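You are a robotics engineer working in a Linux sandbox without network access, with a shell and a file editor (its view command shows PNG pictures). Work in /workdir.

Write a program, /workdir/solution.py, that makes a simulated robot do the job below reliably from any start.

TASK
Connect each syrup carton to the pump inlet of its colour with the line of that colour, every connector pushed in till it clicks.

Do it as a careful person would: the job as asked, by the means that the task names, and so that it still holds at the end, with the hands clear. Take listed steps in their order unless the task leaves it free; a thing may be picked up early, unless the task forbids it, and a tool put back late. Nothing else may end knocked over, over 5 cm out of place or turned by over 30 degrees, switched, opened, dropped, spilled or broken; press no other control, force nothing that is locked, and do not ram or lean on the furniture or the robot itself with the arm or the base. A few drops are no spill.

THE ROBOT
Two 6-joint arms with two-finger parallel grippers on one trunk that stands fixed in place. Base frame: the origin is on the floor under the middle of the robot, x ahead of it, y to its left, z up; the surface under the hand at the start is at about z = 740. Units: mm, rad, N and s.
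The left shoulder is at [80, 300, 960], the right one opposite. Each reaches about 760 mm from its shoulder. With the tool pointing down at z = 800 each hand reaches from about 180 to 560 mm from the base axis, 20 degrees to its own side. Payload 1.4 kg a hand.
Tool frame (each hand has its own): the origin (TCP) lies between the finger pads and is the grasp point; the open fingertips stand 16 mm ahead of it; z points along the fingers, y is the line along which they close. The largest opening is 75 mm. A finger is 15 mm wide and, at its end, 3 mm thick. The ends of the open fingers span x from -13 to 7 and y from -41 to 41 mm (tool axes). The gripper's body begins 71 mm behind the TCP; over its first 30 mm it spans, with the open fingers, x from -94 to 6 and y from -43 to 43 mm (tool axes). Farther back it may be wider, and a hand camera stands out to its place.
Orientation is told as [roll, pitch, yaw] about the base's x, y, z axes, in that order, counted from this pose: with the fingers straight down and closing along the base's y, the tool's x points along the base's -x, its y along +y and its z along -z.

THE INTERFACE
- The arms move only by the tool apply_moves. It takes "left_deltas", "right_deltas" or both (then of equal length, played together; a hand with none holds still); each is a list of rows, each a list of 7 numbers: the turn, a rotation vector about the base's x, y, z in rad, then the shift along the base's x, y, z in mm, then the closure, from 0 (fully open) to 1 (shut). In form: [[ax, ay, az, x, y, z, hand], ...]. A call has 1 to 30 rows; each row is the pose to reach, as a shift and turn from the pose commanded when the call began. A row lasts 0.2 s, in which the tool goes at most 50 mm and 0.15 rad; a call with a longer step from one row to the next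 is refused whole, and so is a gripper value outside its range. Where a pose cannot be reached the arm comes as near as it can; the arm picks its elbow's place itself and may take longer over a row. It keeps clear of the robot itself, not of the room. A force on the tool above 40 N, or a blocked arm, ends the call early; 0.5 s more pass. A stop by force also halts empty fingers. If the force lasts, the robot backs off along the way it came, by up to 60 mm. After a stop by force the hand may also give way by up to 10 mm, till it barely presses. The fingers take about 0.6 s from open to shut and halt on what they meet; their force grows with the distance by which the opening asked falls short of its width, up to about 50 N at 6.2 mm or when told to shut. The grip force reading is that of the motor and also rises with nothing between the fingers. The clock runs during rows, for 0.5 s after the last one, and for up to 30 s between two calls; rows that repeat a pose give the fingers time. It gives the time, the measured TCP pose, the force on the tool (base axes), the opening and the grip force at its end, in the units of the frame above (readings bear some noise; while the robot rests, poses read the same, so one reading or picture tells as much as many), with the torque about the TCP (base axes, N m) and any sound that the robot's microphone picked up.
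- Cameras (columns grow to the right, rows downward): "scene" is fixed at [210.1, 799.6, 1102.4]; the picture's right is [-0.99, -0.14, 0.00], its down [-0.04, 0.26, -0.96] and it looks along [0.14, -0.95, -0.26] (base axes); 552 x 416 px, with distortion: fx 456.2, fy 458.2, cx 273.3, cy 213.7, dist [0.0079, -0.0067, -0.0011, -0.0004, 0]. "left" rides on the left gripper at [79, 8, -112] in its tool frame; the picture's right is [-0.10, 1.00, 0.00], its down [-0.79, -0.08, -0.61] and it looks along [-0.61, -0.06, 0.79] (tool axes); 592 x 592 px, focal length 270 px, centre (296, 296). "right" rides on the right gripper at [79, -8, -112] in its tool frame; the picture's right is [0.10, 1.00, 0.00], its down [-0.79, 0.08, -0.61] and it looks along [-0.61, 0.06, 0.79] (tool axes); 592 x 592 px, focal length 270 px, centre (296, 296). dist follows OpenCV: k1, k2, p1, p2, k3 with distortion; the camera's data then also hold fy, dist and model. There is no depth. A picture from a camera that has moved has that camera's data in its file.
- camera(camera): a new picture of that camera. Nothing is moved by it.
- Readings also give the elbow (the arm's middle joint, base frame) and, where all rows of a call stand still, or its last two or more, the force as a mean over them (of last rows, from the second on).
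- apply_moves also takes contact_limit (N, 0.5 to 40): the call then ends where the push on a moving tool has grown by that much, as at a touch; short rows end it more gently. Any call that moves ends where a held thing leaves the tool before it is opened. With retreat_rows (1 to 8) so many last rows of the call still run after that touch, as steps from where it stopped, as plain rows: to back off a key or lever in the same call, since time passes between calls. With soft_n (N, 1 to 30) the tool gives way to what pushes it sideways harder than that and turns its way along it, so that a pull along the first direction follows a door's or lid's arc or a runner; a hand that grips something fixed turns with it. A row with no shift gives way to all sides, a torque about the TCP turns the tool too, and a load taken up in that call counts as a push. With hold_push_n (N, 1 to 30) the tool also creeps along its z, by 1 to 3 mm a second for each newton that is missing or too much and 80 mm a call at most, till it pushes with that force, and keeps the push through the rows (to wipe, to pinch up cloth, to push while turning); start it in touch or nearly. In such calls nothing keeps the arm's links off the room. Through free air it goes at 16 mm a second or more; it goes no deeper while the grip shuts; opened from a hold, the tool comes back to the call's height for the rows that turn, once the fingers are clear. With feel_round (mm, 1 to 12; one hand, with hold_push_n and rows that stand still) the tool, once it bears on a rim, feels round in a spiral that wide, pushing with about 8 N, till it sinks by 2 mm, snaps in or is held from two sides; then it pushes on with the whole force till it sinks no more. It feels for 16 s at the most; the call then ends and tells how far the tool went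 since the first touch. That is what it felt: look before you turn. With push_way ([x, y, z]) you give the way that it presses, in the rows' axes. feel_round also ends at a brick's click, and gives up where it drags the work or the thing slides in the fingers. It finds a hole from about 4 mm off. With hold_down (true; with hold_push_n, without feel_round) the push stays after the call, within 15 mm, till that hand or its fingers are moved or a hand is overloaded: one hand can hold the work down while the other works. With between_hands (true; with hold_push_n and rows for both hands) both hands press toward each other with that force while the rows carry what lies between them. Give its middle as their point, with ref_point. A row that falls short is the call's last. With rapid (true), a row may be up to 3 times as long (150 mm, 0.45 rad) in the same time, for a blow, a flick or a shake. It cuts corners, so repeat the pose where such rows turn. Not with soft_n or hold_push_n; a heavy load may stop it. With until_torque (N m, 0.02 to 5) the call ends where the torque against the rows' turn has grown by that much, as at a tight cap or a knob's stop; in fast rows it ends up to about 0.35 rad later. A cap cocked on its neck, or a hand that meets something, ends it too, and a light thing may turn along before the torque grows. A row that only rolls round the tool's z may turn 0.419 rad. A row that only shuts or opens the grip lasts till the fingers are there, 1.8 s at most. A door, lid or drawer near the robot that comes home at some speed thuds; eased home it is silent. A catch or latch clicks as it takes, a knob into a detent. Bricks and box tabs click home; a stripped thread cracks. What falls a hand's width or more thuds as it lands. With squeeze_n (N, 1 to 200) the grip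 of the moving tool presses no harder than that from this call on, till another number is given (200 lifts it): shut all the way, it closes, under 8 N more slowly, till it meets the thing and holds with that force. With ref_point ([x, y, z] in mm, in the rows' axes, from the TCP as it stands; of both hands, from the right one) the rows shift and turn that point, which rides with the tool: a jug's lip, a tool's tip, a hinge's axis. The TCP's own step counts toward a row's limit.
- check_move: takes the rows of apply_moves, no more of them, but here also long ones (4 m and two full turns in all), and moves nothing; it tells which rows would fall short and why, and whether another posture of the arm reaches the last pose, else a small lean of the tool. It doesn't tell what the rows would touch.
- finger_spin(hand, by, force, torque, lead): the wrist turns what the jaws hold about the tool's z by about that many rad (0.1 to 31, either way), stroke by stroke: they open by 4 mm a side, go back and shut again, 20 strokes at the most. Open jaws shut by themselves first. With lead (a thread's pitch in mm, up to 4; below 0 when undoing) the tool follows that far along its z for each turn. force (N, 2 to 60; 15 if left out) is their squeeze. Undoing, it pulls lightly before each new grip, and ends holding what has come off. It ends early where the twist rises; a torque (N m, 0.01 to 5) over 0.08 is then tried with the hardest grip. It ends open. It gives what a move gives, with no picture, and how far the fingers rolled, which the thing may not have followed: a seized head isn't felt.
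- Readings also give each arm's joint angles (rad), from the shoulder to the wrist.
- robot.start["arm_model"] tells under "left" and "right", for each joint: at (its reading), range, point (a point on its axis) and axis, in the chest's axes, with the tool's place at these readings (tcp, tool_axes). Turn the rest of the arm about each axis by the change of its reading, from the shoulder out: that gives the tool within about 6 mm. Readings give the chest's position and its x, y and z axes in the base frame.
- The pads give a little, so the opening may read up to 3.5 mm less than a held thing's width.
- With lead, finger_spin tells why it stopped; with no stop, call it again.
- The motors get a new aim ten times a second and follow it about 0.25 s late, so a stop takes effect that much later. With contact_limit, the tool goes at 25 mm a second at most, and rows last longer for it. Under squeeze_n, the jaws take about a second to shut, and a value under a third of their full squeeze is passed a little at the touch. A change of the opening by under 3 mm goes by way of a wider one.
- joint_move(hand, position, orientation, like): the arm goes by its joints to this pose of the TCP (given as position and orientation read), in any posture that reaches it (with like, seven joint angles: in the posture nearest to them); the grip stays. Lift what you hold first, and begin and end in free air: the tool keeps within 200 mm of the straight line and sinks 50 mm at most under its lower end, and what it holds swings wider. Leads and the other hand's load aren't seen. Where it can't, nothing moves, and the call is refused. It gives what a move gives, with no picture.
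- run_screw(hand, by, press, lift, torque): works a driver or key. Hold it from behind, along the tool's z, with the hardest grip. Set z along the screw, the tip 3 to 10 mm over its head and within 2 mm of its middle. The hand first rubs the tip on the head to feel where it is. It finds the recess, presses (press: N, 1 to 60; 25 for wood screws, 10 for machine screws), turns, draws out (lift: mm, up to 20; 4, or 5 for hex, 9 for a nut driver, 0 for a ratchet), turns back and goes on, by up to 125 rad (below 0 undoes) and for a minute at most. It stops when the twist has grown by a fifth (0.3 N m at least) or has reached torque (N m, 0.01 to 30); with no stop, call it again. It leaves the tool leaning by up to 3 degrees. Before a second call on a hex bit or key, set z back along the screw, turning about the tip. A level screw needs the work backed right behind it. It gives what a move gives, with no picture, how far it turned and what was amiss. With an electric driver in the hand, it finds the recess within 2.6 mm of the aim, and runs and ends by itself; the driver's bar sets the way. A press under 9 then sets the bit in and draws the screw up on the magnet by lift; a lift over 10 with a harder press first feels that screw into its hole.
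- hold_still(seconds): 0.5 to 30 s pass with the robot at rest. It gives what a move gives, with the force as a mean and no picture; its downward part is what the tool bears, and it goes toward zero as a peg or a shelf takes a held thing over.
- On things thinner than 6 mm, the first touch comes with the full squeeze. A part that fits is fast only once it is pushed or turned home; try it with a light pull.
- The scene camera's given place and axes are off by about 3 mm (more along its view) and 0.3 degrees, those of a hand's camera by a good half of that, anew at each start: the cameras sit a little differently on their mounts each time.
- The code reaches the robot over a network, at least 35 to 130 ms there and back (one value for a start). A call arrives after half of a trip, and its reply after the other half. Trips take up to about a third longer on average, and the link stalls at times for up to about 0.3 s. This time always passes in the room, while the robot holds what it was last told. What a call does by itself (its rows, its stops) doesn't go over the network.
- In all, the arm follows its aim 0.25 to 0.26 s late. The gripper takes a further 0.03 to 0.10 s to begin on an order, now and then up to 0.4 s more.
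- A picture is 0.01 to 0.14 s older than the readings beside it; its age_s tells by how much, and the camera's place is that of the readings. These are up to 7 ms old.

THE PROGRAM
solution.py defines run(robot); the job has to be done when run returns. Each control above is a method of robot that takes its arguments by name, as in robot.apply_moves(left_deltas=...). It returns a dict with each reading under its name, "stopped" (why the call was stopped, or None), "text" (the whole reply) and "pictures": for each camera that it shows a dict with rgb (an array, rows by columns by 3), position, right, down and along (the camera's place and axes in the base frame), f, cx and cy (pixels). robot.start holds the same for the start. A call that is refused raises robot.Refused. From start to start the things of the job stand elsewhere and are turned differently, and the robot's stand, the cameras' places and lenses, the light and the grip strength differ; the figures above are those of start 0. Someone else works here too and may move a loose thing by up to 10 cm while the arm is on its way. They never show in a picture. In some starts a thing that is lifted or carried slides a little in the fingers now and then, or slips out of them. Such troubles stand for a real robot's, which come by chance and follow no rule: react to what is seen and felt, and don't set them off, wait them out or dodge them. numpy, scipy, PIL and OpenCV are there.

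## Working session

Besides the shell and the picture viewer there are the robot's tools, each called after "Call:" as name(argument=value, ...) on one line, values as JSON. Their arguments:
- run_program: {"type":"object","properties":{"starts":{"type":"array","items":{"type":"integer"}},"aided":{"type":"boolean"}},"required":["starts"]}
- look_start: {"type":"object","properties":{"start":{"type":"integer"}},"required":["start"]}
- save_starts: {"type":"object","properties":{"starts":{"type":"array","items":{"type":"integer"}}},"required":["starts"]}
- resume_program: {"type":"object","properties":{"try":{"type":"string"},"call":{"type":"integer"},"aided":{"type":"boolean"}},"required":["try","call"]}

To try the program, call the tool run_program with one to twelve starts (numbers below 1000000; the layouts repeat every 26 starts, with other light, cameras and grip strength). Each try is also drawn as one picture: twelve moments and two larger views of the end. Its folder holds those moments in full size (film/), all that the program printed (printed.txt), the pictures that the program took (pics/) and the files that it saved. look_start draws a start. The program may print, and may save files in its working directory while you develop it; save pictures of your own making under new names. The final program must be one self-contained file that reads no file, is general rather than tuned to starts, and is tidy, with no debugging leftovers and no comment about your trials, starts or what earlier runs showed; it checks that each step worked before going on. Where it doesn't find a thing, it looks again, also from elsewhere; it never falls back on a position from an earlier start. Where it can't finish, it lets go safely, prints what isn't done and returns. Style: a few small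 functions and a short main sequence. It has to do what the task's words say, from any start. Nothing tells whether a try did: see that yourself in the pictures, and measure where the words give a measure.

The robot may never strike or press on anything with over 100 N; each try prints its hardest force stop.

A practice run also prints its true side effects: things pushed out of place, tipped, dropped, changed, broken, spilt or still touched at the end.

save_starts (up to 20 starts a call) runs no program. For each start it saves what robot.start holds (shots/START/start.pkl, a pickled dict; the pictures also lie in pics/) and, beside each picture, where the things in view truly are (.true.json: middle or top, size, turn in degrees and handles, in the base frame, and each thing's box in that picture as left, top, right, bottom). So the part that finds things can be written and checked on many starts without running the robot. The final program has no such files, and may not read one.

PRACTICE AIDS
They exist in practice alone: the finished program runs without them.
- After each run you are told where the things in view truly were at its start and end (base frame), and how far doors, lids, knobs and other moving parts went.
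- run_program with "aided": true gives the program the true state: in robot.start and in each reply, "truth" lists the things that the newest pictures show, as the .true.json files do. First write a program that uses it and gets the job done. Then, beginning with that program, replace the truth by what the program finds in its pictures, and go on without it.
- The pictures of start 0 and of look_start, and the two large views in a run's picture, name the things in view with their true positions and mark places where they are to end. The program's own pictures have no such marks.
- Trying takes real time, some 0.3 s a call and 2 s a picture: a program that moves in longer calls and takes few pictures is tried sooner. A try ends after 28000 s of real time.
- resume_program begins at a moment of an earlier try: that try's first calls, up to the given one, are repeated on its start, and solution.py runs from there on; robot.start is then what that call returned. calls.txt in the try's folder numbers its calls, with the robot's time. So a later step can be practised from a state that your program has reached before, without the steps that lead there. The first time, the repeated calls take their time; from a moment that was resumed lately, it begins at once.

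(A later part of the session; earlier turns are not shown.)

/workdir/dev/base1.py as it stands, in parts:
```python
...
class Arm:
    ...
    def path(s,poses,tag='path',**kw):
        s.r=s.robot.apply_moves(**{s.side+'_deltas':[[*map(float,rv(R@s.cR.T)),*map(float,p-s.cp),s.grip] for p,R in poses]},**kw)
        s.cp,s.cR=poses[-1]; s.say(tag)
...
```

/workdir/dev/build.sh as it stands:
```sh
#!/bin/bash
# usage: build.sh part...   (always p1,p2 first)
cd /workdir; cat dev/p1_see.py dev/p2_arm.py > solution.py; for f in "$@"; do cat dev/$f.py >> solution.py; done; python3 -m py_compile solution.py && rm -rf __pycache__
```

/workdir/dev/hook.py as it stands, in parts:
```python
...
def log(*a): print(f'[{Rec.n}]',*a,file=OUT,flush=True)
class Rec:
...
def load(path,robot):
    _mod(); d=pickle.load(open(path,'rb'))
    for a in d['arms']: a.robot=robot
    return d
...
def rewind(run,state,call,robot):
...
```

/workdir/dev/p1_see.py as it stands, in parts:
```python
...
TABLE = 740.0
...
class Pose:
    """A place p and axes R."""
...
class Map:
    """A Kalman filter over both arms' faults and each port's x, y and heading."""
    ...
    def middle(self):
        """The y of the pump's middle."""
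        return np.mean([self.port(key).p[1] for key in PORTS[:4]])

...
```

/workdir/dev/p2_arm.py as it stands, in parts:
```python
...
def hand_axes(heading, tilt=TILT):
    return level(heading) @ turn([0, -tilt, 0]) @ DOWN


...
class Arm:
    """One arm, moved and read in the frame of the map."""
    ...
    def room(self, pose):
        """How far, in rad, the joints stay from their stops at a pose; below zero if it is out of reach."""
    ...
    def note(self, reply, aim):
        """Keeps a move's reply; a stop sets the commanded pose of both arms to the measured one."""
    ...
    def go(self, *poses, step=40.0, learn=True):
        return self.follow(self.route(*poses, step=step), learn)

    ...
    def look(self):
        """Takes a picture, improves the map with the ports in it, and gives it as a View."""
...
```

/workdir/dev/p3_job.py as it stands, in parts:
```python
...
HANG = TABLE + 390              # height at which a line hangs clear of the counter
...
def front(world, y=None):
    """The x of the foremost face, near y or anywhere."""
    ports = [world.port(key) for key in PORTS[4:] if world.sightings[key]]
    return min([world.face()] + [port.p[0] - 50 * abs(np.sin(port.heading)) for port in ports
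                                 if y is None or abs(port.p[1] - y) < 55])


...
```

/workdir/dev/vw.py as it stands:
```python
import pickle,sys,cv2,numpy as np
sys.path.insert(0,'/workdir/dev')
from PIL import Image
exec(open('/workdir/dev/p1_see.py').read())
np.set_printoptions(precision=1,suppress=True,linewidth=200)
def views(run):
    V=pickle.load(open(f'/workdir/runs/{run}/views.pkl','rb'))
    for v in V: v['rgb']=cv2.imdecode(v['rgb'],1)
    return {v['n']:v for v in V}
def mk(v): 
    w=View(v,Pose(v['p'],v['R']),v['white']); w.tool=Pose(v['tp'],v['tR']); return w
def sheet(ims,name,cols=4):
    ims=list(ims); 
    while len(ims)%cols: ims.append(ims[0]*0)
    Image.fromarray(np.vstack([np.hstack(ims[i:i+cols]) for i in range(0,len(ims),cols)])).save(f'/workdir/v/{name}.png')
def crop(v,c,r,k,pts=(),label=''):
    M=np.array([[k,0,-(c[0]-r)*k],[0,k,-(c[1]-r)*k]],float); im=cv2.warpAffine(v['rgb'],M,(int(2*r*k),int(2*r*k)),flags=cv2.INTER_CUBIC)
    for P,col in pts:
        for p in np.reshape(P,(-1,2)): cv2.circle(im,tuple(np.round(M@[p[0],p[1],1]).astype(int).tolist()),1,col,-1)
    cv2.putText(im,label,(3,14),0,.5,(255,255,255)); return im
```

```bash
cd /workdir; cat dev/p2_arm.py; cat dev/hook.py dev/tail.py; cat dev/sum.sh; cat dev/t24.py dev/t30.py
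```

```text
# ---------------------------------------------------------------- the arms

TILT = np.radians(48)           # the hand leans forward: its body clears the cartons, its camera the counter
STIFFNESS = np.array([80, 80, 80, 10, 10, 10]) * 1e3    # of each joint, N mm per rad
FRICTION = np.array([9, 28, 20, 19, 19, 14]) * 1e-3     # by how much a moving joint trails its command, rad
FINGERTIP = np.array([7.0, 0.0, 16.0])
STAND = 200.0                   # the least x at which a hand's camera is clear of the robot's stand


class Setback(Exception):
    """A step did not work."""


class DeadEnd(Setback):
    """A step did not work, and will not until something has changed."""


def hand_axes(heading, tilt=TILT):
    return level(heading) @ turn([0, -tilt, 0]) @ DOWN


def read_pose(reply, side):
    axes = Rotation.from_euler('xyz', reply[side + '_orientation']).as_matrix() @ DOWN
    return Pose(reply[side + '_position'], axes)


def between(start, end, step=40.0, swing=0.12):
    """Evenly spaced poses after start, up to end."""
    twist = end - start
    count = int(max(1, np.ceil(np.linalg.norm(twist[:3]) / step), np.ceil(np.linalg.norm(twist[3:]) / swing)))
    return [start + twist * k / count for k in range(1, count + 1)]


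class Arm:
    """One arm, moved and read in the frame of the map."""

    def __init__(self, robot, side, world):
        self.robot, self.side, self.world = robot, side, world
        self.sign = 1 if side == 'left' else -1
        self.chain, self.reply = Chain(robot.start, side), robot.start
        self.aim = read_pose(robot.start, side)
        self.mount = self.aim.inverse() @ camera_pose(robot.start['pictures'][side])
        self.lag, self.way = np.array([-FRICTION, FRICTION]), np.zeros(6)
        self.closure, self.white, self.clicked = 0.0, None, False
        self.held, self.colour = None, None     # pose in the tool's axes and colour of the connector in the hand
        self.entry, self.partner = 0.0, None    # the y at which the hand came down for that connector; the other arm

    def reading(self, name):
        return np.array(self.reply[f'{self.side}_{name}'])

    @property
    def joints(self):
        return self.reading('joint angles')[JOINTS]

    def error(self, joints):
        return self.chain.faults(joints) @ self.world.mean[self.world.slot(self.side)]

    @property
    def pose(self):
        return self.chain.forward(self.joints)[0] + self.error(self.joints)

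    def joints_for(self, pose, near=None):
        joints = self.joints if near is None else near
        for _ in range(3):
            joints = self.chain.solve(pose + -self.error(joints), joints)
        return joints

    def room(self, pose):
        """How far, in rad, the joints stay from their stops at a pose; below zero if it is out of reach."""
        joints = self.chain.home
        for point in between(self.chain.tool, pose, 120, 0.4):
            joints = self.chain.solve(point, joints)
        joints = self.joints_for(pose, joints)
        tool = self.chain.forward(joints)[0]
        if np.linalg.norm(tool + self.error(joints) - pose) > 1 or (tool @ self.mount).p[0] < STAND:
            return -1.0
        return min((joints - self.chain.limits[:, 0]).min(), (self.chain.limits[:, 1] - joints).min())

    def note(self, reply, aim):
        """Keeps a move's reply; a stop sets the commanded pose of both arms to the measured one."""
        self.aim = aim
        self.clicked |= bool(re.search(r'heard:.*(snap|click)', reply['text']))
        for arm in (self, self.partner):
            arm.reply = reply
            if reply['stopped']:
                arm.aim = read_pose(reply, arm.side)

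    def send(self, commands):
        """Commands the joint angles row by row; gives False if the robot stopped early or fell short."""
        aims = []
        for joints in commands:
            aims += between(aims[-1] if aims else self.aim, self.chain.forward(joints)[0], 48, 0.145)
        for first in range(0, len(aims), 30):
            rows = [[*map(float, np.roll(aim - self.aim, 3)), self.closure] for aim in aims[first:first + 30]]
            self.note(self.robot.apply_moves(**{self.side + '_deltas': rows}), aims[first + len(rows) - 1])
            stopped, short = self.reply['stopped'], 'out of reach' in self.reply['text']
            if short and not stopped:
                self.realign()
            if self.held and self.reading('opening') < 10:
                raise Setback(f'the {self.colour} connector slipped out of the {self.side} hand')
            if stopped or short:
                return False
        return True

    def realign(self):
        """After a move that fell short the commanded pose is unknown: commands one nearby outright."""
        here = self.aim = read_pose(self.reply, self.side)
        for shift in ([10, 0, 25], [0, self.sign * 25, 10], [-10, 0, -5]):
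            try:
                reply = self.robot.joint_move(
                    hand=self.side, position=(here.p + shift).tolist(), like=self.reading('joint angles').tolist(),
                    orientation=Rotation.from_matrix(here.R @ DOWN).as_euler('xyz').tolist())
                return self.note(reply, here.shifted(shift))
            except self.robot.Refused:
                continue

    def trail(self, way):
        """By how much the joints trail their command while each moves that way, from -1 to 1."""
        return self.lag.mean(0) + way * (self.lag[1] - self.lag[0]) / 2

    def lean(self, force, point):
        """The change of command by which a point of the tool presses with that force."""
        tool, jacobian = self.chain.forward(self.joints)
        return jacobian.T @ np.r_[force, np.cross(tool.R @ point, force)] / STIFFNESS

    def press(self, poses, forces, point):
        """Commands pose after pose, with a point of the tool pressing with force after force."""
        self.send([self.joints_for(pose) + self.trail(0) + self.lean(force, point) for pose, force in zip(poses, forces)])

    def follow(self, path, learn=True, bias=0.0):
        """Leads the joints along a path, making up for their friction, and learns that friction."""
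        commands, runs, last = [], np.zeros(6), self.joints
        for joints in path:
            step, last = joints - last, joints
            self.way = np.clip(self.way + step / 0.002, -1, 1)
            runs = np.where(runs * step < 0, step, runs + step)
            commands.append(joints + self.trail(self.way) + bias)
        arrived = self.send(commands + commands[-1:])
        if arrived and learn:
            for joint in np.nonzero(np.abs(runs) > 0.012)[0]:
                self.lag[int(runs[joint] > 0), joint] += 0.6 * np.clip(last[joint] - self.joints[joint], -0.015, 0.015)
            self.lag = np.clip(self.lag, np.outer([-3, -0.7], FRICTION), np.outer([0.7, 3], FRICTION))
        return arrived

    def route(self, *poses, step=40.0):
        path, start = [self.joints], self.pose
        for pose in poses:
            for point in between(start, pose, step):
                path.append(self.joints_for(point, path[-1]))
            start = pose
        return path[1:]

    def go(self, *poses, step=40.0, learn=True):
        return self.follow(self.route(*poses, step=step), learn)

    def settle(self, pose, onward, tolerance):
        """Comes to rest in line with a pose, by short run-ups of all joints in the onward direction; gives the miss."""
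        joints = self.joints_for(pose)
        run_up = 0.02 * np.sign(self.joints_for(pose.shifted(onward), joints) - joints)
        path, lag = self.route(pose)[:-1], self.lag.copy()
        for allowed in np.linspace(1, 2, 6) * tolerance:
            self.follow(path + [joints - run_up, joints - run_up, joints - run_up / 2, joints])
            log('   settle', dg(self.pose - pose))  #D
            path, miss = [], np.linalg.norm(np.cross(self.pose.p - pose.p, onward))
            if miss < allowed:
                return miss
        self.lag = lag      # what held the hand was not friction
        return miss

    def bear(self, *poses):
        """Goes through the poses, leaning on a hose that is in the way; gives that lean."""
        bias = np.zeros(6)
        for pose in poses:
            for _ in range(4):
                arrived = self.follow(self.route(pose, step=8), False, bias)
                log('   bear', dg(self.pose - pose), self.reading('contact_force'))  #D
                if not arrived or np.linalg.norm(self.reading('contact_force')) > 18:
                    return 0 * bias
                if np.linalg.norm(self.pose.p - pose.p) < 3.2:
                    break
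                bias += np.clip(0.7 * (self.joints_for(pose) - self.joints), -0.03, 0.03)
        return bias

    def touch_down(self, pose, bias=0.0):
        """Lowers the fingertips onto the counter."""
        path = self.route(pose.shifted(5 * UP), step=7)[:-1] + [self.joints_for(pose.shifted(up * UP)) for up in (5, 3, 1.5, 0)]
        if self.follow(path, False, bias):
            self.send([path[-1] + self.trail(self.way) + bias + self.lean(-UP, FINGERTIP)] * 2)

    def grip(self, opening):
        self.closure = float(np.clip(1 - opening / 75, 0, 1))
        for _ in range(3):
            self.note(self.robot.apply_moves(**{self.side + '_deltas': [[0, 0, 0, 0, 0, 0, self.closure]] * 2}), self.aim)
            if not self.reply['stopped']:
                break

    def look(self):
        """Takes a picture, improves the map with the ports in it, and gives it as a View."""
        picture = self.robot.camera(camera=self.side)['pictures'][self.side]
        tool, joints = self.chain.forward(self.joints)[0], self.joints
        view = View(picture, self.pose @ self.mount, self.white)
        if self.white is None:
            self.white = view.white
        view.discs = find_discs(view, self.world.face())
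        view.pose = self.world.observe(self.side, self.chain.faults(joints), tool, self.mount, view.discs)
        view.tool = view.pose @ self.mount.inverse()
        seen(self, view, picture)  #D
        return view


# ---- dev hooks
import pickle, time
np.set_printoptions(precision=1,suppress=True,linewidth=220)
LOG=[]; OUT=open('dev.txt','w')
def log(*a): print(f'[{Rec.n}]',*a,file=OUT,flush=True)
class Rec:
    n=0
    def __init__(s,robot):
        s.robot=robot; s.start=robot.start; s.Refused=robot.Refused; s.truth=robot.start.get('truth'); LOG.append((0,'start',{},{k:v for k,v in robot.start.items() if k!='pictures'}))
    def __getattr__(s,name):
        def call(**kw):
            Rec.n+=1
            r=getattr(s.robot,name)(**kw)
            if r.get('truth'): s.truth=r['truth']
            LOG.append((Rec.n,name,kw,{k:v for k,v in r.items() if k!='pictures'}))
            extra=[l for l in r['text'].split('\n') if not l.startswith(('t:','left_','right_','chest','left joints','right joints','truth','stops so far','stopped in'))]
            if name!='camera' and name!='check_move' and (extra or r['stopped']): log('  >>',name,r['stopped'],extra)
            return r
        return call
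def dump(): pickle.dump(LOG,open('log.pkl','wb'))
def dg(t): return np.r_[t[:3],np.degrees(t[3:])]
def state(arm): return f"t={arm.reply['t']:.0f} p={arm.pose.p} F={arm.reading('contact_force')} op={arm.reading('opening')}"
def tru(robot,name): return [(t['centre'],t['yaw']-90,t['tilt']) for t in (robot.truth or []) if t['name']==name]
def _mod():
    import sys,types; m=types.ModuleType(Pose.__module__); m.__dict__.update(globals()); sys.modules[Pose.__module__]=m
def save(name,arms,**more):
    _mod(); rb=arms[0].robot
    for a in arms: a.robot=None; a.reply={k:v for k,v in a.reply.items() if k!='pictures'}
    pickle.dump(dict(n=Rec.n,arms=arms,**more),open(name+'.pkl','wb')); log('saved',name)
    for a in arms: a.robot=rb
def load(path,robot):
    _mod(); d=pickle.load(open(path,'rb'))
    for a in d['arms']: a.robot=robot
    return d
VIEWS=[]
def seen(arm,view,picture):
    VIEWS.append(dict(n=Rec.n,side=arm.side,rgb=picture['rgb'],f=picture['f'],cx=picture['cx'],cy=picture['cy'],p=view.pose.p,R=view.pose.R,tp=view.tool.p,tR=view.tool.R,white=view.white,truth=arm.robot.truth,opening=float(arm.reading('opening')),face=arm.world.face(),held=None if getattr(arm,'held',None) is None else (arm.held.p,arm.held.R),colour=getattr(arm,'colour',None)))
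    cv2.imwrite(f'v{Rec.n:03d}.jpg',picture['rgb'][...,::-1],[1,92]) if False else None
_dump=dump
def dump():
    _dump()
    for v in VIEWS: v['rgb']=cv2.imencode('.png',v['rgb'])[1]
    pickle.dump(VIEWS,open('views.pkl','wb'))
def rewind(run,state,call,robot):
    d=load(f'/workdir/runs/{run}/{state}.pkl',robot); L=pickle.load(open(f'/workdir/runs/{run}/log.pkl','rb'))
    for a in d['arms']:
        s=a.side; a.aim=read_pose(L[0][3],s)
        for n,name,kw,r in L[1:call+1]:
            if name=='apply_moves' and s+'_deltas' in kw:
                a.aim=read_pose(r,s) if r['stopped'] else a.aim+np.roll(np.array(kw[s+'_deltas'][-1][:6]),3); a.closure=kw[s+'_deltas'][-1][6]
            if name=='apply_moves':
                a.reply=r
                if r['stopped']: a.aim=read_pose(r,s)
    return d['arms']
_run=run
def run(robot):
    try: _run(robot)
    except Exception:
        import traceback; log(traceback.format_exc()); raise
    finally: dump()
#!/bin/bash
# short summary of runs: sum.sh 018
cd /workdir; for d in runs/$1_*; do echo "== $d plugged=$(grep -c PLUGGED $d/dev.txt) laps=$(grep -c ' laps' $d/dev.txt) fetch=$(grep -c '] fetch' $d/dev.txt) last=$(tail -1 $d/dev.txt | cut -c1-6)"; grep -E "MISS|SETBACK|Error|Setback|>>" $d/dev.txt | grep -v "None \['heard: snap'\]" | cut -c1-${2:-150} | head -${3:-8}; done
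# trace of the outer free ends: t24.py RUN_startS colour
import sys,pickle,re,numpy as np
run,col=sys.argv[1:3]
L=pickle.load(open(f'runs/{run}/log.pkl','rb')); D=open(f'runs/{run}/dev.txt').read().split('\n')
ports=eval(re.search(r'ports (\[.*\])',[d for d in D if ' ports ' in d][0]).group(1))
face=ports[0][1][0]; mid=np.mean([p[1][1] for p in ports[:4]])
ev={int(re.match(r'\[(\d+)\]',d).group(1)):re.sub(r"[(),']",'',d.split('] ',1)[1])[:26] for d in D if re.match(r'\[\d+\] (fetch|PLUGGED|aside|SETBACK|hang|landed|dragged|saved)',d)}
last=None; pend=''
for n,name,kw,r in L:
    if n in ev: pend=ev[n]
    t=[c for c in (r.get('truth') or []) if c['name']==col+' connector']
    if len(t)==2:
        t.sort(key=lambda c:abs(c['centre'][1]-mid))
        p=np.r_[np.array(t[0]['centre'])-[face,mid,740],t[0]['yaw']-90]
        if last is None or np.abs(p-last)[:3].max()>9:
            print(n,f"t={r.get('t',0):.0f}",p.round().astype(int).tolist(),pend,end=' | '); last=p
    if 'saved s2' in pend: break
print()
# final depth of each carton connector relative to its carton (home = -14)
import sys,glob,pickle,numpy as np
N={'cranberry':'red','lime':'green','orange':'orange','tonic':'yellow'}
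for run in sys.argv[1:]:
  for d in sorted(glob.glob(f'runs/{run}_*')):
    L=pickle.load(open(d+'/log.pkl','rb')); out={}
    for n,name,kw,r in L:
        T=r.get('truth') or []
        for k,c in N.items():
            box=[t for t in T if t['name']==k+' syrup carton']
            if not box: continue
            b=box[0]; a=np.radians(b['yaw']+90); ax=np.array([np.cos(a),np.sin(a),0]); port=np.array(b['centre'])-70*ax
            for t in T:
                if t['name']==c+' connector' and abs(t['centre'][2]-790)<5 and abs(t['centre'][1]-port[1])<8 and (np.array(t['centre'])-port)@ax>-24:
                    out.setdefault(c,[]).append((np.array(t['centre'])-port)@ax)
    print(d[5:],{c:(round(float(np.max(v)),1),round(float(v[-1]),1)) for c,v in out.items()})
```

```bash
cd /workdir; python3 dev/t24.py 028_start108 orange; grep -nE "fetch|hang|landed|PLUGGED|SETBACK|aside|rank" runs/028_start108/dev.txt | cut -c1-220; cat dev/t22.py dev/t23.py | head -40
```

```text
0 t=0 [-98, 46, 8, 10]  | 102 t=166 [-101, 46, 85, 10] fetch orange carton right  | 103 t=172 [-224, -270, 62, -224] hang t=172 p=[ 407.  -292. | 104 t=174 [-227, -208, 78, -227] hang t=172 p=[ 407.  -292. | 106 t=176 [-225, -260, 64, -223] fetch red pump left [-14.  | 108 t=178 [-231, -242, 68, -222] fetch red pump left [-14.  | 111 t=183 [-221, -240, 68, -226] fetch red pump left [-14.  | 171 t=276 [-91, 20, 76, -234] PLUGGED green pump True 26 | 172 t=280 [-98, -92, 107, -1] landed [[436.0 -110.0 847. | 173 t=282 [-298, -26, -177, 85] landed [[436.0 -110.0 847. | 174 t=283 [-250, -22, -163, 74] landed [[436.0 -110.0 847. | 175 t=284 [-271, -62, -180, 75] landed [[436.0 -110.0 847. | 176 t=286 [-165, -54, 12, -70] landed [[436.0 -110.0 847. | 177 t=288 [-179, -100, 13, -114] landed [[436.0 -110.0 847.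 | 178 t=289 [-267, -62, -272, 89] landed [[436.0 -110.0 847. | 180 t=292 [-284, -82, -278, 90] fetch yellow pump right [1 | 181 t=0 [-288, -100, -279, 89] fetch yellow pump right [1 | 182 t=294 [-179, -100, 12, -93] fetch yellow pump right [1 | 183 t=295 [-279, -74, -276, 89] fetch yellow pump right [1 | 184 t=297 [-179, -100, 12, -93] fetch yellow pump right [1 | 218 t=344 [-182, -94, 87, -79] fetch orange carton left [ | 219 t=346 [-90, -158, 30, -88] fetch orange carton left [ | 220 t=348 [-269, -144, -187, 79] fetch orange carton left [ | 222 t=350 [-182, -164, 13, -103] fetch orange carton left [ | 224 t=356 [-272, -164, -278, 87] fetch orange carton left [ | 244 t=382 [-183, -160, 88, -75] fetch orange carton left [ | 245 t=384 [-253, -162, -225, -267] fetch orange carton left [ | 246 t=386 [-255, -172, -223, -270] fetch orange carton left [ | 247 t=387 [-119, -172, 13, -77] fetch orange carton left [ | 248 t=388 [-152, -174, 12, -91] fetch orange carton left [ | 270 t=424 [-151, -170, 92, -92] fetch orange carton right  | 271 t=425 [-68, -124, 95, -89] fetch orange carton right  | 273 t=428 [-266, -160, -168, 85] fetch orange carton right  | 276 t=431 [-278, -162, -146, 86] fetch orange carton right  | 294 t=466 [-284, -164, -136, 86] fetch orange carton right  | 
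10:[30] fetch ('yellow', 'carton') right [-14.  48.] True [-126.2 -326.3  747.7] -18
30:[55] PLUGGED ('yellow', 'carton') True 86.5 [([519.0, -329.0, 790.0], -2.0, 91), ([475.0, -222.0, 749.0], 15.0, 90)]
33:[58] fetch ('red', 'carton') left [ 8. 48.] True [-96.2 281.7 748.2] 8
53:[81] PLUGGED ('red', 'carton') True 126.5 [([519.0, 281.0, 790.0], 0.0, 89), ([471.0, 172.0, 748.0], -18.0, 90)]
56:[87] rank ('orange', 'carton') True [0, 0]
58:[90] rank ('green', 'carton') True [0, 0]
60:[93] fetch ('orange', 'carton') right [ 9. 48.] True [-98.4  47.8 748.2] 9
65:[103] hang t=172 p=[ 407.  -292.4 1132.5] F=[4.7 1.7 6.3] op=15.7
67:[105] aside ('red', 'carton') -62 -41 -17
68:[105] fetch ('red', 'pump') left [-14.  48.] True [-63.1 193.5 748.1] -17
78:[122] aside ('red', 'carton') -16 5 4
82:[127] fetch ('green', 'carton') left [-14.  48.] True [-103.6  -68.5  748.1] -14
98:[148] PLUGGED ('green', 'carton') True 237.4 [([519.0, 163.0, 790.0], 0.0, 91), ([427.0, 5.0, 748.0], -46.0, 90)]
100:[150] fetch ('green', 'pump') left [-34.  48.] True [-106.5   25.2  748.1] -46
114:[169] PLUGGED ('green', 'pump') True 269.8 [([519.0, 163.0, 790.0], 0.0, 91), ([518.0, 64.0, 790.0], 0.0, 89)]
115:[172] landed [([436.0, -110.0, 847.0], -1.0, 90), ([298.0, 108.0, 750.0], 86.0, 81)]
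117:[179] aside ('yellow', 'carton') -58 -19 14
118:[179] fetch ('yellow', 'pump') right [14. 48.] True [ -57.4 -203.4  748.1] 14
129:[197] aside ('yellow', 'carton') -20 3 1
136:[210] fetch ('orange', 'carton') left [ 3. 48.] False [-176.9  -98.1  749.6] 3
147:[237] fetch ('orange', 'carton') left [-6. 48.] False [-178.8 -165.8  749.7] -6
156:[261] fetch ('orange', 'carton') right [-0. 48.] True [-150.  -172.   749.5] 0
189:[298] PLUGGED ('orange', 'carton') True 471.8 [([519.0, -191.0, 789.0], -94.0, 93), ([247.0, -183.0, 607.0], 86.0, 10)]
199:[321] SETBACK no loose orange connector was found
202:[323] fetch ('red', 'pump') left [ 4. 48.] True [-17.8 238.8 748.1] 4
222:[348] PLUGGED ('red', 'pump') True 542.9 [([519.0, 280.0, 790.0], 2.0, 90), ([518.0, 8.0, 790.0], -1.0, 90)]
224:[351] fetch ('yellow', 'pump') right [ 1. 48.] True [ -18.8 -225.5  747.9] 1
245:[377] PLUGGED ('yellow', 'pump') True 588.5 [([519.0, -329.0, 790.0], -3.0, 90), ([518.0, -49.0, 790.0], 2.0, 90)]
256:[408] SETBACK no loose orange connector was found
267:[440] SETBACK no loose orange connector was found
import sys; sys.path.insert(0,'dev')
from vw import *
# list of views with tool pose
V=views(sys.argv[1])
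a,b=int(sys.argv[2]),int(sys.argv[3])
print([(n,v['side'][0],v['tp'].round().astype(int).tolist()) for n,v in V.items() if a<=n<=b])
import sys; sys.path.insert(0,'dev')
from vw import *
ims=[]
for a in sys.argv[2:]:
    r,ns=a.split(':'); V=views(r)
    for n in ns.split(','):
        im=np.ascontiguousarray(V[int(n)]['rgb'][::-1,::-1]); cv2.putText(im,r[4:]+' '+n,(5,20),0,.7,(255,255,255),2); ims.append(cv2.resize(im,(440,440),interpolation=cv2.INTER_AREA))
sheet(ims,'a',int(sys.argv[1]))
```

```bash
cd /workdir; grep -h "landed" runs/02[458]_*/dev.txt | cut -c1-160 | head -0; for d in runs/02[458]_*; do python3 - "$d" <<'E'
import sys,re,numpy as np
d=sys.argv[1]; D=open(d+'/dev.txt').read().split('\n')
ports=eval(re.search(r'ports (\[.*\])',[x for x in D if ' ports ' in x][0]).group(1))
face=ports[0][1][0]; mid=np.mean([p[1][1] for p in ports[:4]])
for x in D:
    if '] landed' in x:
        L=eval(x.split('landed',1)[1]); L.sort(key=lambda t:t[0][2])
        print(d[5:],'face',face,'mid',round(mid),[(round(t[0][0]-face),round(t[0][1]-mid),round(t[0][2]-740),round(t[1])) for t in L])
E
done
```

```text
024_start53 face 536.0 mid -20 [(-113, 21, 9, 29), (-98, -98, 103, -1)]
024_start54 face 481.0 mid -20 [(-86, -17, 10, -19), (-99, 93, 99, -1)]
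024_start58 face 528.0 mid -19 [(-104, 8, 10, 22), (-99, -94, 112, 0)]
024_start59 face 520.0 mid -17 [(-90, 11, 9, 26), (-79, -93, 114, 0)]
024_start60 face 535.0 mid 34 [(-110, -14, 10, -22), (-103, 93, 106, 0)]
024_start61 face 490.0 mid -68 [(-117, -7, 10, -24), (-110, 92, 105, -1)]
024_start62 face 543.0 mid 80 [(-138, -2, 10, 24), (-120, -104, 91, 0)]
024_start64 face 529.0 mid -17 [(-107, 74, 10, 44), (-92, -96, 111, 0)]
024_start67 face 523.0 mid -17 [(-94, 6, 10, 23), (-84, -95, 110, 0)]
024_start71 face 479.0 mid -120 [(-79, -4, 11, -17), (-101, 102, 88, 0)]
024_start72 face 532.0 mid -68 [(-101, -17, 10, -21), (-101, 91, 101, 0)]
024_start77 face 541.0 mid -69 [(-117, -7, 10, -20), (-113, 94, 107, 0)]
025_start103 face 540.0 mid -69 [(-101, -18, 10, -21), (-101, 87, 108, 0)]
025_start79 face 540.0 mid -17 [(-104, 12, 9, 23), (-102, -93, 109, -1)]
025_start80 face 476.0 mid -19 [(-75, -6, 10, -17), (-91, 94, 110, 0)]
025_start84 face 526.0 mid -20 [(-110, 52, 10, 38), (-87, -94, 112, 0)]
025_start85 face 518.0 mid -21 [(-87, 7, 9, 24), (-78, -93, 109, 0)]
025_start86 face 536.0 mid 32 [(-113, -11, 10, -24), (-105, 93, 103, 0)]
025_start87 face 489.0 mid -71 [(-116, -1, 10, -24), (-104, 96, 105, 0)]
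025_start88 face 544.0 mid 78 [(-132, 8, 10, 25), (-120, -100, 90, 0)]
025_start90 face 528.0 mid -17 [(-96, 11, 10, 21), (-91, -99, 106, 0)]
025_start93 face 529.0 mid -15 [(-95, 7, 10, 20), (-90, -99, 104, -1)]
025_start97 face 481.0 mid -122 [(-74, 0, 11, -16), (-97, 102, 89, 0)]
025_start98 face 532.0 mid -71 [(-104, -4, 10, -21), (-102, 95, 103, -1)]
028_start104 face 478.0 mid -16 [(-100, 8, 10, 24), (-94, -98, 111, 0)]
028_start105 face 533.0 mid -19 [(-103, 14, 9, 24), (-95, -91, 108, -1)]
028_start107 face 527.0 mid -16 [(-84, 18, 10, 18), (-88, -96, 107, -1)]
028_start108 face 534.0 mid -18 [(-236, 126, 10, 86), (-98, -92, 107, -1)]
028_start110 face 529.0 mid -18 [(-105, 48, 10, 32), (-94, -94, 110, -1)]
028_start111 face 516.0 mid -20 [(-77, -14, 10, -20), (-77, 95, 106, 0)]
028_start112 face 540.0 mid 32 [(-125, -3, 10, -25), (-107, 94, 103, 0)]
028_start114 face 544.0 mid 82 [(-132, 2, 10, 26), (-117, -94, 108, 0)]
028_start116 face 530.0 mid -16 [(-91, 9, 10, 20), (-90, -96, 103, 0)]
028_start117 face 537.0 mid 82 [(-84, -20, 10, -19), (-97, 88, 115, 0)]
028_start123 face 481.0 mid -121 [(-81, -37, 11, -30), (-86, 92, 105, 0)]
028_start129 face 540.0 mid -68 [(-118, -16, 10, -22), (-106, 88, 107, -1)]
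```

```bash
cd /workdir; cat > dev/t31.py <<'E'
import sys,re,glob,pickle,numpy as np
for run in sys.argv[1:]:
  for d in sorted(glob.glob(f'runs/{run}_*')):
    D=open(d+'/dev.txt').read().split('\n'); L={n:(name,kw,r) for n,name,kw,r in pickle.load(open(d+'/log.pkl','rb'))}
    ports=eval(re.search(r'ports (\[.*\])',[x for x in D if ' ports ' in x][0]).group(1))
    face=ports[0][1][0]; mid=np.mean([p[1][1] for p in ports[:4]])
    hang=[i for i,x in enumerate(D) if '] hang' in x]
    if not hang: continue
    col=re.search(r"fetch \('(\w+)'",[x for x in D[:hang[0]] if '] fetch' in x][-1]).group(1)
    for x in D:
        if '] landed' in x:
            n=int(re.match(r'\[(\d+)\]',x).group(1)); out=[]
            for k in (n-2,n-1,n):
                T=sorted([t for t in L[k][2].get('truth') or [] if t['name']==col+' connector'],key=lambda t:t['centre'][2])
                if len(T)==2: 
                    t=T[0]; h=T[1]
                    out.append((round(t['centre'][0]-h['centre'][0]),round(t['centre'][1]-h['centre'][1]),round(t['centre'][2]-740),round(t['yaw']-90),t['tilt']))
                else: out.append(None)
            print(d[5:],col[0],out)
E
python3 dev/t31.py 024 025 028
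```

```text
024_start53 o [(-104, 47, 83, -250, 13), (-105, 53, 101, -246, 14), (-15, 119, 9, 29, 87)]
024_start54 g [(-102, -37, 58, -136, 13), (-88, -64, 65, -130, 20), (13, -110, 10, -19, 84)]
024_start58 o [(-102, 36, 66, -226, 12), (-93, 51, 67, -229, 15), (-5, 102, 10, 22, 84)]
024_start59 o [(-103, 31, 66, -224, 15), (-100, 44, 70, -229, 19), (-11, 104, 9, 26, 85)]
024_start60 g [(-106, -35, 76, -131, 12), (-99, -51, 67, -135, 15), (-7, -107, 10, -22, 84)]
024_start61 g [(-105, -34, 72, -132, 12), (-122, -24, 60, -138, 10), (-7, -99, 10, -24, 83)]
024_start62 o [(-102, 36, 82, -235, 12), (-107, 34, 51, -231, 12), (-18, 102, 10, 24, 84)]
024_start64 o [(-105, 38, 62, -226, 12), (-91, 55, 72, -230, 17), (-15, 170, 10, 44, 81)]
024_start67 o [(-104, 35, 65, -226, 12), (-94, 52, 68, -229, 16), (-10, 101, 10, 23, 84)]
024_start71 g [(-94, -51, 70, -115, 6), (-106, -48, 39, -122, 3), (22, -106, 11, -17, 83)]
024_start72 g [(-102, -37, 68, -130, 12), (-108, -40, 40, -133, 12), (0, -108, 10, -21, 84)]
024_start77 g [(-104, -33, 72, -134, 13), (-113, -23, 34, -137, 10), (-4, -101, 10, -20, 83)]
025_start103 g [(-98, -38, 65, -137, 13), (-113, -25, 27, -142, 9), (0, -105, 10, -21, 84)]
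025_start79 o [(-104, 44, 81, -250, 12), (-101, 62, 92, -246, 16), (-2, 105, 9, 23, 87)]
025_start80 g [(-103, -35, 71, -131, 13), (-87, -61, 81, -125, 19), (16, -100, 10, -17, 83)]
025_start84 o [(-104, 37, 73, -227, 12), (-96, 43, 70, -231, 14), (-23, 146, 10, 38, 82)]
025_start85 o [(-104, 30, 72, -224, 15), (-98, 45, 67, -225, 18), (-9, 100, 9, 24, 85)]
025_start86 g [(-106, -35, 74, -131, 12), (-104, -46, 75, -131, 14), (-8, -104, 10, -24, 83)]
025_start87 g [(-105, -35, 79, -132, 12), (-116, -29, 53, -137, 10), (-12, -97, 10, -24, 83)]
025_start88 o [(-103, 35, 80, -234, 11), (-119, 24, 45, -224, 9), (-12, 108, 10, 25, 84)]
025_start90 o [(-102, 37, 66, -226, 12), (-100, 55, 67, -227, 15), (-5, 110, 10, 21, 84)]
025_start93 o [(-103, 36, 68, -225, 12), (-95, 54, 62, -228, 16), (-5, 106, 10, 20, 85)]
025_start97 g [(-94, -51, 79, -115, 6), (-106, -39, 35, -122, 3), (23, -102, 11, -16, 82)]
025_start98 g [(-100, -36, 78, -127, 12), (-131, -24, 30, -138, 8), (-2, -99, 10, -21, 83)]
028_start104 o [(-103, 35, 68, -227, 12), (-102, 45, 72, -229, 13), (-6, 106, 10, 24, 84)]
028_start105 o [(-103, 45, 80, -250, 12), (-100, 69, 88, -249, 17), (-8, 105, 9, 24, 88)]
028_start107 o [(-103, 40, 67, -227, 13), (-101, 35, 64, -231, 13), (4, 114, 10, 18, 84)]
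028_start108 o [(-102, 33, 66, -226, 12), (-76, 67, 76, -234, 20), (-138, 218, 10, 86, 81)]
028_start110 o [(-102, 37, 70, -225, 12), (-90, 59, 69, -229, 17), (-11, 143, 10, 32, 84)]
028_start111 g [(-103, -35, 64, -136, 12), (-105, -46, 57, -137, 14), (0, -109, 10, -20, 83)]
028_start112 g [(-107, -34, 74, -131, 12), (-103, -45, 73, -131, 13), (-18, -97, 10, -25, 83)]
028_start114 o [(-103, 36, 80, -233, 12), (-114, 21, 40, -225, 9), (-15, 96, 10, 26, 82)]
028_start116 o [(-101, 36, 70, -227, 12), (-95, 53, 66, -233, 16), (-1, 105, 10, 20, 85)]
028_start117 g [(-105, -34, 62, -136, 13), (-91, -49, 74, -129, 16), (13, -108, 10, -19, 83)]
028_start123 g [(-95, -51, 76, -116, 6), (-99, -45, 29, -117, 4), (5, -129, 11, -30, 81)]
028_start129 g [(-98, -38, 60, -136, 13), (-100, -38, 26, -131, 13), (-12, -104, 10, -22, 84)]
```

```bash
cd /workdir; cat dev/e32.py; grep -l "slipped" runs/02*/dev.txt; cat runs/02[2458]_*/dev.txt | grep SETBACK | sed -E 's/^\[[0-9]+\] //; s/(red|green|orange|yellow)/C/' | sort | uniq -c; sed -n 168,175p runs/028_start108/calls.txt | cut -c1-200
```

```text
def run(robot):
    robot=Rec(robot)
    import glob
    t=robot.start['t']
    for path in glob.glob('/workdir/runs/025_start*/s1.pkl'):
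        d=load(path,robot)
        if abs(d['arms'][0].reply['t']-t)<3 and np.abs(np.array(d['arms'][0].reply['left_position'])-robot.start['left_position']).max()<2: break
    arms=d['arms']; world=arms[0].world; log(path); world.knocked=set()
    cartons = sorted(PORTS[4:], key=lambda key: world.port(key).p[1])
    outer, inner = cartons[::-3], cartons[1:3] if world.middle() < 0 else cartons[2:0:-1]
    attempt(arms, lambda: swap(arms, inner))
    for key in inner:
        connect_inner(arms, key)
    for key in outer:
        connect(arms, far_end(key))
    inspect(arms); print(len(world.plugged), world.knocked)
    for key in (inner[0],far_end(inner[1])): mend(arms,key)
runs/021_start10/dev.txt
runs/022_start28/dev.txt
runs/022_start34/dev.txt
runs/022_start36/dev.txt
runs/022_start38/dev.txt
      8 SETBACK a connector is out of reach
      6 SETBACK no loose C connector was found
      1 SETBACK the C connector did not go into the carton
      9 SETBACK the C connector is not where it was seen
      3 SETBACK the C connector slipped out of the left hand
      1 SETBACK the C connector slipped out of the right hand
     30 SETBACK the C connector was not gripped
     12 SETBACK the C line holds the hand back
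     12 SETBACK the C line is caught
      1 SETBACK the C port of the carton was not seen
168 268.2 s apply_moves
169 269.8 s apply_moves
170 272.8 s apply_moves
171 276.2 s apply_moves
172 279.7 s apply_moves
173 281.5 s apply_moves
174 283.4 s apply_moves
175 284.4 s apply_moves
```

```bash
cd /workdir; cat > dev/e33.py <<'E'
def free_end(arm,col):
    T=sorted([t for t in arm.robot.truth or [] if t['name']==col+' connector'],key=lambda t:t['centre'][2])
    w=arm.world
    if len(T)<2: return T
    t=T[0]; return (round(t['centre'][0]-w.face()),round(t['centre'][1]-w.middle()),round(t['centre'][2]-740),round(t['yaw']-90),t['tilt'])
def land_b(arm, free, held):
    x, y = front(arm.world), free + 45 * np.sign(held - free)
    stops = ((x + 20, y, HANG - 30), (x - 20, y, HANG - 70), (x - 70, y, TABLE + 250), (x - 100, (y + held) / 2, TABLE + 180), (x - 105, held, TABLE + 120))
    arm.go(*[Pose(stop, hand_axes(0)) for stop in stops], step=20)
def land_a(arm, free, held):
    x, y = front(arm.world), free + 45 * np.sign(held - free)
    stops = ((x - 20, y, HANG - 60), (x - 50, (y + held) / 2, TABLE + 220), (x - 105, held, TABLE + 120))
    arm.go(*[Pose(stop, hand_axes(0)) for stop in stops], step=25)
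def run(robot):
    robot=Rec(robot)
    arms=rewind('028_start108','s1',170,robot); arm=arms[1]; w=arm.world; col='orange'
    mid=w.middle(); x=front(w)
    arm.go(Pose([x - 20, mid-45, HANG], hand_axes(0)), step=20)
    for k in range(14):
        log('swing',arm.reply['t'],free_end(arm,col)); arm.note(robot.hold_still(seconds=0.5),arm.aim)
    for name,fn,dx in (('a',land_a,-20),('b',land_b,20)):
      for wait in (0,0,0.5,0.7,0.9,1.1,3):
        arm.go(Pose([410, mid-275, HANG], hand_axes(0)), step=25); arm.note(robot.hold_still(seconds=3),arm.aim)
        arm.go(Pose([x + dx, mid-45, HANG], hand_axes(0)), step=20)
        if wait: arm.note(robot.hold_still(seconds=wait),arm.aim)
        before=free_end(arm,col)
        fn(arm,mid,mid-90)
        log('LAND',name,wait,before,free_end(arm,col))
        if wait==3: arm.look()
        arm.go(Pose([x - 50, mid-60, TABLE+220], hand_axes(0)),Pose([x - 50, mid-45, HANG], hand_axes(0)), step=25)
E
dev/build.sh hook p3_job e33 tail
```

```text
(no output)
```

Call:
resume_program(try="028_start108", call=170, aided=true)

```text
start 108: the program ran to its end; ended at 552 s after 97 calls; force stops 2, the hardest at 42 N; side effects: orange line a is still touched; picture: runs/029_start108/film.png
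truly, at the start (base frame, mm): red syrup line middle [340.0, 204.0, 744.0]; red connector middle [439.0, 260.0, 748.0], turned 98.0 degrees; red connector middle [450.0, 177.0, 748.0], turned 98.0 degrees; green syrup line middle [318.0, -105.0, 744.0]; green connector middle [430.0, -88.0, 748.0], turned 77.0 degrees; green connector middle [411.0, -170.0, 748.0], turned 77.0 degrees; orange syrup line middle [325.0, 51.0, 744.0]; orange connector middle [436.0, 28.0, 748.0], turned 100.0 degrees; orange connector middle [422.0, 110.0, 748.0], turned 100.0 degrees; yellow syrup line middle [317.0, -273.0, 744.0]; yellow connector middle [406.0, -344.0, 748.0], turned 73.0 degrees; yellow connector middle [430.0, -264.0, 748.0], turned 73.0 degrees; valve sleeve middle [322.0, -522.0, 760.0], turned 90.0 degrees; valve sleeve middle [322.0, -577.0, 760.0], turned 90.0 degrees; valve piston middle [427.0, -522.0, 768.0], turned 90.0 degrees; valve sleeve middle [322.0, -632.0, 760.0], turned 90.0 degrees
truly, at the end (base frame, mm): red syrup line middle [413.0, 248.0, 759.0]; red connector middle [519.0, 281.0, 790.0], turned 90.0 degrees; red connector middle [516.0, 218.0, 748.0], turned 95.0 degrees; green syrup line middle [414.0, 114.0, 774.0]; green connector middle [519.0, 163.0, 790.0], turned 90.0 degrees; green connector middle [518.0, 64.0, 790.0], turned 90.0 degrees; orange syrup line middle [385.0, -69.0, 994.0]; orange connector middle [493.0, -64.0, 1124.0], turned 90.0 degrees; orange connector middle [404.0, -13.0, 814.0], turned -144.0 degrees; yellow syrup line middle [394.0, -296.0, 758.0]; yellow connector middle [519.0, -329.0, 790.0], turned 88.0 degrees; yellow connector middle [475.0, -222.0, 749.0], turned 105.0 degrees; napkin caddy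 middle [467.0, 482.0, 758.0], turned -90.0 degrees; orange syrup carton middle [603.0, -191.0, 820.0], turned -90.0 degrees; cranberry syrup carton middle [603.0, 281.0, 820.0], turned -90.0 degrees; lime syrup carton middle [603.0, 163.0, 820.0], turned -90.0 degrees
```

```bash
cd /workdir; ls runs | tail -3; grep -E "swing|LAND|>>" runs/029_start108/dev.txt | cut -c1-160
```

```text
028_start123
028_start129
029_start108
[1] swing 276.2 (-90, 20, 76, -237, 21)
[2] swing 277.3 (-118, -4, 66, -227, 14)
[3] swing 278.4 (-143, -40, 60, -217, 6)
[4] swing 279.5 (-115, -12, 67, -232, 13)
[5] swing 280.6 (-103, 11, 73, -234, 18)
[6] swing 281.7 (-136, -25, 63, -222, 9)
[7] swing 282.8 (-119, -22, 63, -228, 11)
[8] swing 283.9 (-107, 2, 70, -232, 16)
[9] swing 284.9 (-118, -12, 66, -229, 13)
[10] swing 286.0 (-118, -12, 66, -229, 13)
[11] swing 287.1 (-118, -12, 66, -229, 13)
[12] swing 288.2 (-118, -12, 66, -229, 13)
[13] swing 289.3 (-120, -13, 66, -228, 12)
[14] swing 290.4 (-120, -13, 66, -228, 12)
[19] LAND a 0 (-89, -4, 67, -232, 16) (-161, 93, 10, 58, 81)
[24] LAND a 0 (-94, -10, 62, -227, 14) (-207, 114, 10, 74, 83)
[30] LAND a 0.5 (-82, -2, 68, -234, 18) (-121, 81, 10, 47, 81)
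[36] LAND a 0.7 (-98, 5, 71, -234, 17) (-183, 117, 10, 70, 81)
[42] LAND a 0.9 (-99, -6, 69, -234, 15) (-102, 71, 10, 40, 81)
[48] LAND a 1.1 (-120, -19, 63, -229, 10) (-90, 37, 10, 25, 83)
[54] LAND a 3 (-136, -27, 64, -220, 8) (-126, 86, 10, 49, 81)
[60] LAND b 0 (-57, -19, 54, -223, 16) (-94, 10, 10, 16, 84)
[65] LAND b 0 (-110, -30, 52, -218, 8) (-85, 9, 10, 14, 84)
[71] LAND b 0.5 (-55, 1, 62, -235, 18) (-111, 83, 10, 44, 81)
[77] LAND b 0.7 (-58, -11, 59, -233, 16) (-98, 9, 10, 15, 84)
[83] LAND b 0.9 (-91, -12, 56, -224, 11) (-96, -7, 10, 9, 84)
[89] LAND b 1.1 (-98, -14, 48, -221, 10) (-89, -5, 10, 10, 84)
[95] LAND b 3 (-95, -33, 52, -219, 8) (-101, 15, 10, 17, 84)
```

```bash
cd /workdir; grep -c "out of reach" runs/028_*/dev.txt; cat > dev/t32.py <<'E'
import sys; sys.path.insert(0,'.')
src=open('dev/p1_see.py').read()+open('dev/p2_arm.py').read()
exec(src)
import pickle
st=pickle.load(open('shots/0/start.pkl','rb'))
w=Map(); arm=Arm(type('R',(),{'start':st}), 'right', w)
for tilt in (48,55,62):
  for z in (1130,1100,1070):
    print(tilt,z,[(y,max([x for x in range(380,640,10) if arm.room(Pose([x,y,z],hand_axes(0,np.radians(tilt))))>0.02],default=0)) for y in (-160,-110,-60,-10,35,75)])
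E
python3 dev/t32.py
```

```text
runs/028_start104/dev.txt:0
runs/028_start105/dev.txt:0
runs/028_start107/dev.txt:0
runs/028_start108/dev.txt:0
runs/028_start110/dev.txt:0
runs/028_start111/dev.txt:0
runs/028_start112/dev.txt:0
runs/028_start114/dev.txt:0
runs/028_start116/dev.txt:0
runs/028_start117/dev.txt:0
runs/028_start123/dev.txt:0
runs/028_start129/dev.txt:0
48 1130 [(-160, 560), (-110, 540), (-60, 500), (-10, 450), (35, 380), (75, 0)]
48 1100 [(-160, 590), (-110, 570), (-60, 540), (-10, 500), (35, 440), (75, 0)]
48 1070 [(-160, 620), (-110, 600), (-60, 570), (-10, 530), (35, 480), (75, 420)]
55 1130 [(-160, 600), (-110, 580), (-60, 550), (-10, 510), (35, 450), (75, 0)]
55 1100 [(-160, 630), (-110, 610), (-60, 580), (-10, 540), (35, 500), (75, 430)]
55 1070 [(-160, 630), (-110, 630), (-60, 610), (-10, 570), (35, 530), (75, 480)]
62 1130 [(-160, 630), (-110, 620), (-60, 600), (-10, 560), (35, 510), (75, 450)]
62 1100 [(-160, 630), (-110, 630), (-60, 620), (-10, 590), (35, 550), (75, 500)]
62 1070 [(-160, 630), (-110, 630), (-60, 630), (-10, 610), (35, 580), (75, 530)]
```

```bash
cd /workdir; cat > dev/t33.py <<'E'
import sys,re,glob,pickle,numpy as np
np.set_printoptions(precision=2,suppress=True,linewidth=200)
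for d in sys.argv[1:]:
    d='runs/'+d
    D=open(d+'/dev.txt').read().split('\n'); L={n:(name,kw,r) for n,name,kw,r in pickle.load(open(d+'/log.pkl','rb'))}
    for x in D:
        if '] landed' in x:
            n=int(re.match(r'\[(\d+)\]',x).group(1))
            side=[k for k in L[n][1] if 'deltas' in k][0].split('_')[0]
            for k in (n-1,n):
                r=L[k][2]; print(d[5:],side,k,r[side+'_position'],np.array(r[side+'_orientation']),np.array(r[side+'_joint angles']))
print(L[0][2]['arm_model']['right']['range'])
E
python3 dev/t33.py 028_start108 028_start114 028_start129 028_start123 028_start117
```

```text
028_start108 right 171 [507.4, -62.8, 1132.6] [ 0.06 -0.86 -0.06] [0.59 0.57 0.   0.63 1.17 1.99 0.45]
028_start108 right 172 [422.6, -104.4, 858.9] [ 0.06 -0.85 -0.07] [ 0.63  0.24  0.    2.25 -0.11  2.02  0.49]
028_start114 right 186 [484.1, -2.3, 1085.4] [-0.02 -0.78  0.  ] [0.73 0.74 0.   0.48 1.29 2.07 0.57]
028_start114 right 187 [423.8, -20.3, 843.6] [-0.06 -0.78  0.03] [0.8  0.5  0.   1.88 0.19 2.13 0.62]
028_start129 left 218 [483.4, 2.6, 1084.1] [ 0.01 -0.78 -0.01] [0.72 0.72 0.   0.52 1.26 2.06 0.56]
028_start129 left 219 [425.0, 23.2, 850.3] [ 0.02 -0.79 -0.01] [0.79 0.47 0.   1.92 0.14 2.11 0.61]
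028_start123 left 184 [424.9, -59.0, 1093.6] [-0.01 -0.84 -0.02] [0.92 0.73 0.   0.48 1.32 2.19 0.7 ]
028_start123 left 185 [365.4, -39.8, 859.7] [-0.01 -0.85 -0.02] [1.02 0.48 0.   1.88 0.23 2.25 0.79]
028_start117 left 176 [511.8, 115.6, 1138.1] [-0.06 -0.88  0.09] [0.48 0.39 0.   0.9  1.02 1.94 0.37]
028_start117 left 177 [426.1, 164.4, 867.9] [-0.05 -0.89  0.08] [ 0.47  0.12  0.    2.4  -0.21  1.94  0.36]
[[-2.58309, 3.01942], [-1.53589, 2.05949], [0.0, 0.0], [0.03491, 3.05433], [-1.53589, 1.53589], [0.03491, 3.10669], [-2.05949, 2.05949]]
```

```bash
cd /workdir; python3 - <<'E'
import pickle,numpy as np
np.set_printoptions(precision=2,suppress=True,linewidth=200)
L={n:(name,kw,r) for n,name,kw,r in pickle.load(open('runs/028_start114/log.pkl','rb'))}
for k in (186,187):
    name,kw,r=L[k]; print(name,[l for l in r['text'].split('\n') if not l.startswith(('left','right','truth','chest'))]); print(np.array(kw['right_deltas'])[:,:6])
print(L[185][2]['right_position'])
E
```

```text
apply_moves ['t: 283.4', 'stops so far: 4, the hardest at 40 N']
[[ -0.02   0.02  -0.02  10.55  16.59  -7.02]
 [ -0.03   0.02  -0.02  19.08  34.03  -7.38]
 [ -0.03   0.02  -0.02  27.6   51.49  -7.76]
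 [ -0.03   0.02  -0.02  36.07  68.98  -8.16]
 [ -0.03   0.02  -0.02  44.52  86.47  -8.58]
 [ -0.03   0.01  -0.02  52.92 103.96  -9.02]
 [ -0.04   0.01  -0.02  61.27 121.43  -9.5 ]
 [ -0.04   0.01  -0.02  69.53 138.86 -10.05]
 [ -0.04   0.01  -0.02  77.63 156.16 -10.8 ]
 [ -0.01  -0.02  -0.02  85.58 173.52 -15.51]
 [ -0.01  -0.02  -0.02  86.17 184.67 -24.57]
 [ -0.01  -0.02  -0.02  86.49 195.13 -33.44]
 [ -0.01  -0.02  -0.02  86.56 204.95 -42.1 ]
 [ -0.01  -0.02  -0.02  86.56 204.95 -42.1 ]]
apply_moves ['t: 286.6', 'stops so far: 4, the hardest at 40 N']
[[  -0.01    0.01   -0.      8.44    7.83  -23.6 ]
 [  -0.02    0.02   -0.     16.32   15.89  -42.48]
 [  -0.02    0.02   -0.     20.83   20.83  -54.21]
 [   0.01   -0.02   -0.     12.3    14.17  -52.38]
 [   0.01   -0.02   -0.      6.34    9.87  -74.63]
 [   0.01   -0.02   -0.      0.39    5.57  -96.87]
 [   0.01   -0.02   -0.     -5.57    1.27 -119.1 ]
 [   0.01   -0.02   -0.    -16.48   -3.1  -139.4 ]
 [   0.01   -0.02   -0.    -27.41   -7.49 -159.67]
 [   0.01   -0.02   -0.    -38.35  -11.89 -179.93]
 [   0.01   -0.02   -0.    -49.3   -16.3  -200.17]
 [  -0.01   -0.      0.    -61.89  -22.4  -229.8 ]
 [  -0.01   -0.      0.    -61.89  -22.4  -229.8 ]]
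[401.2, -202.4, 1118.0]
```

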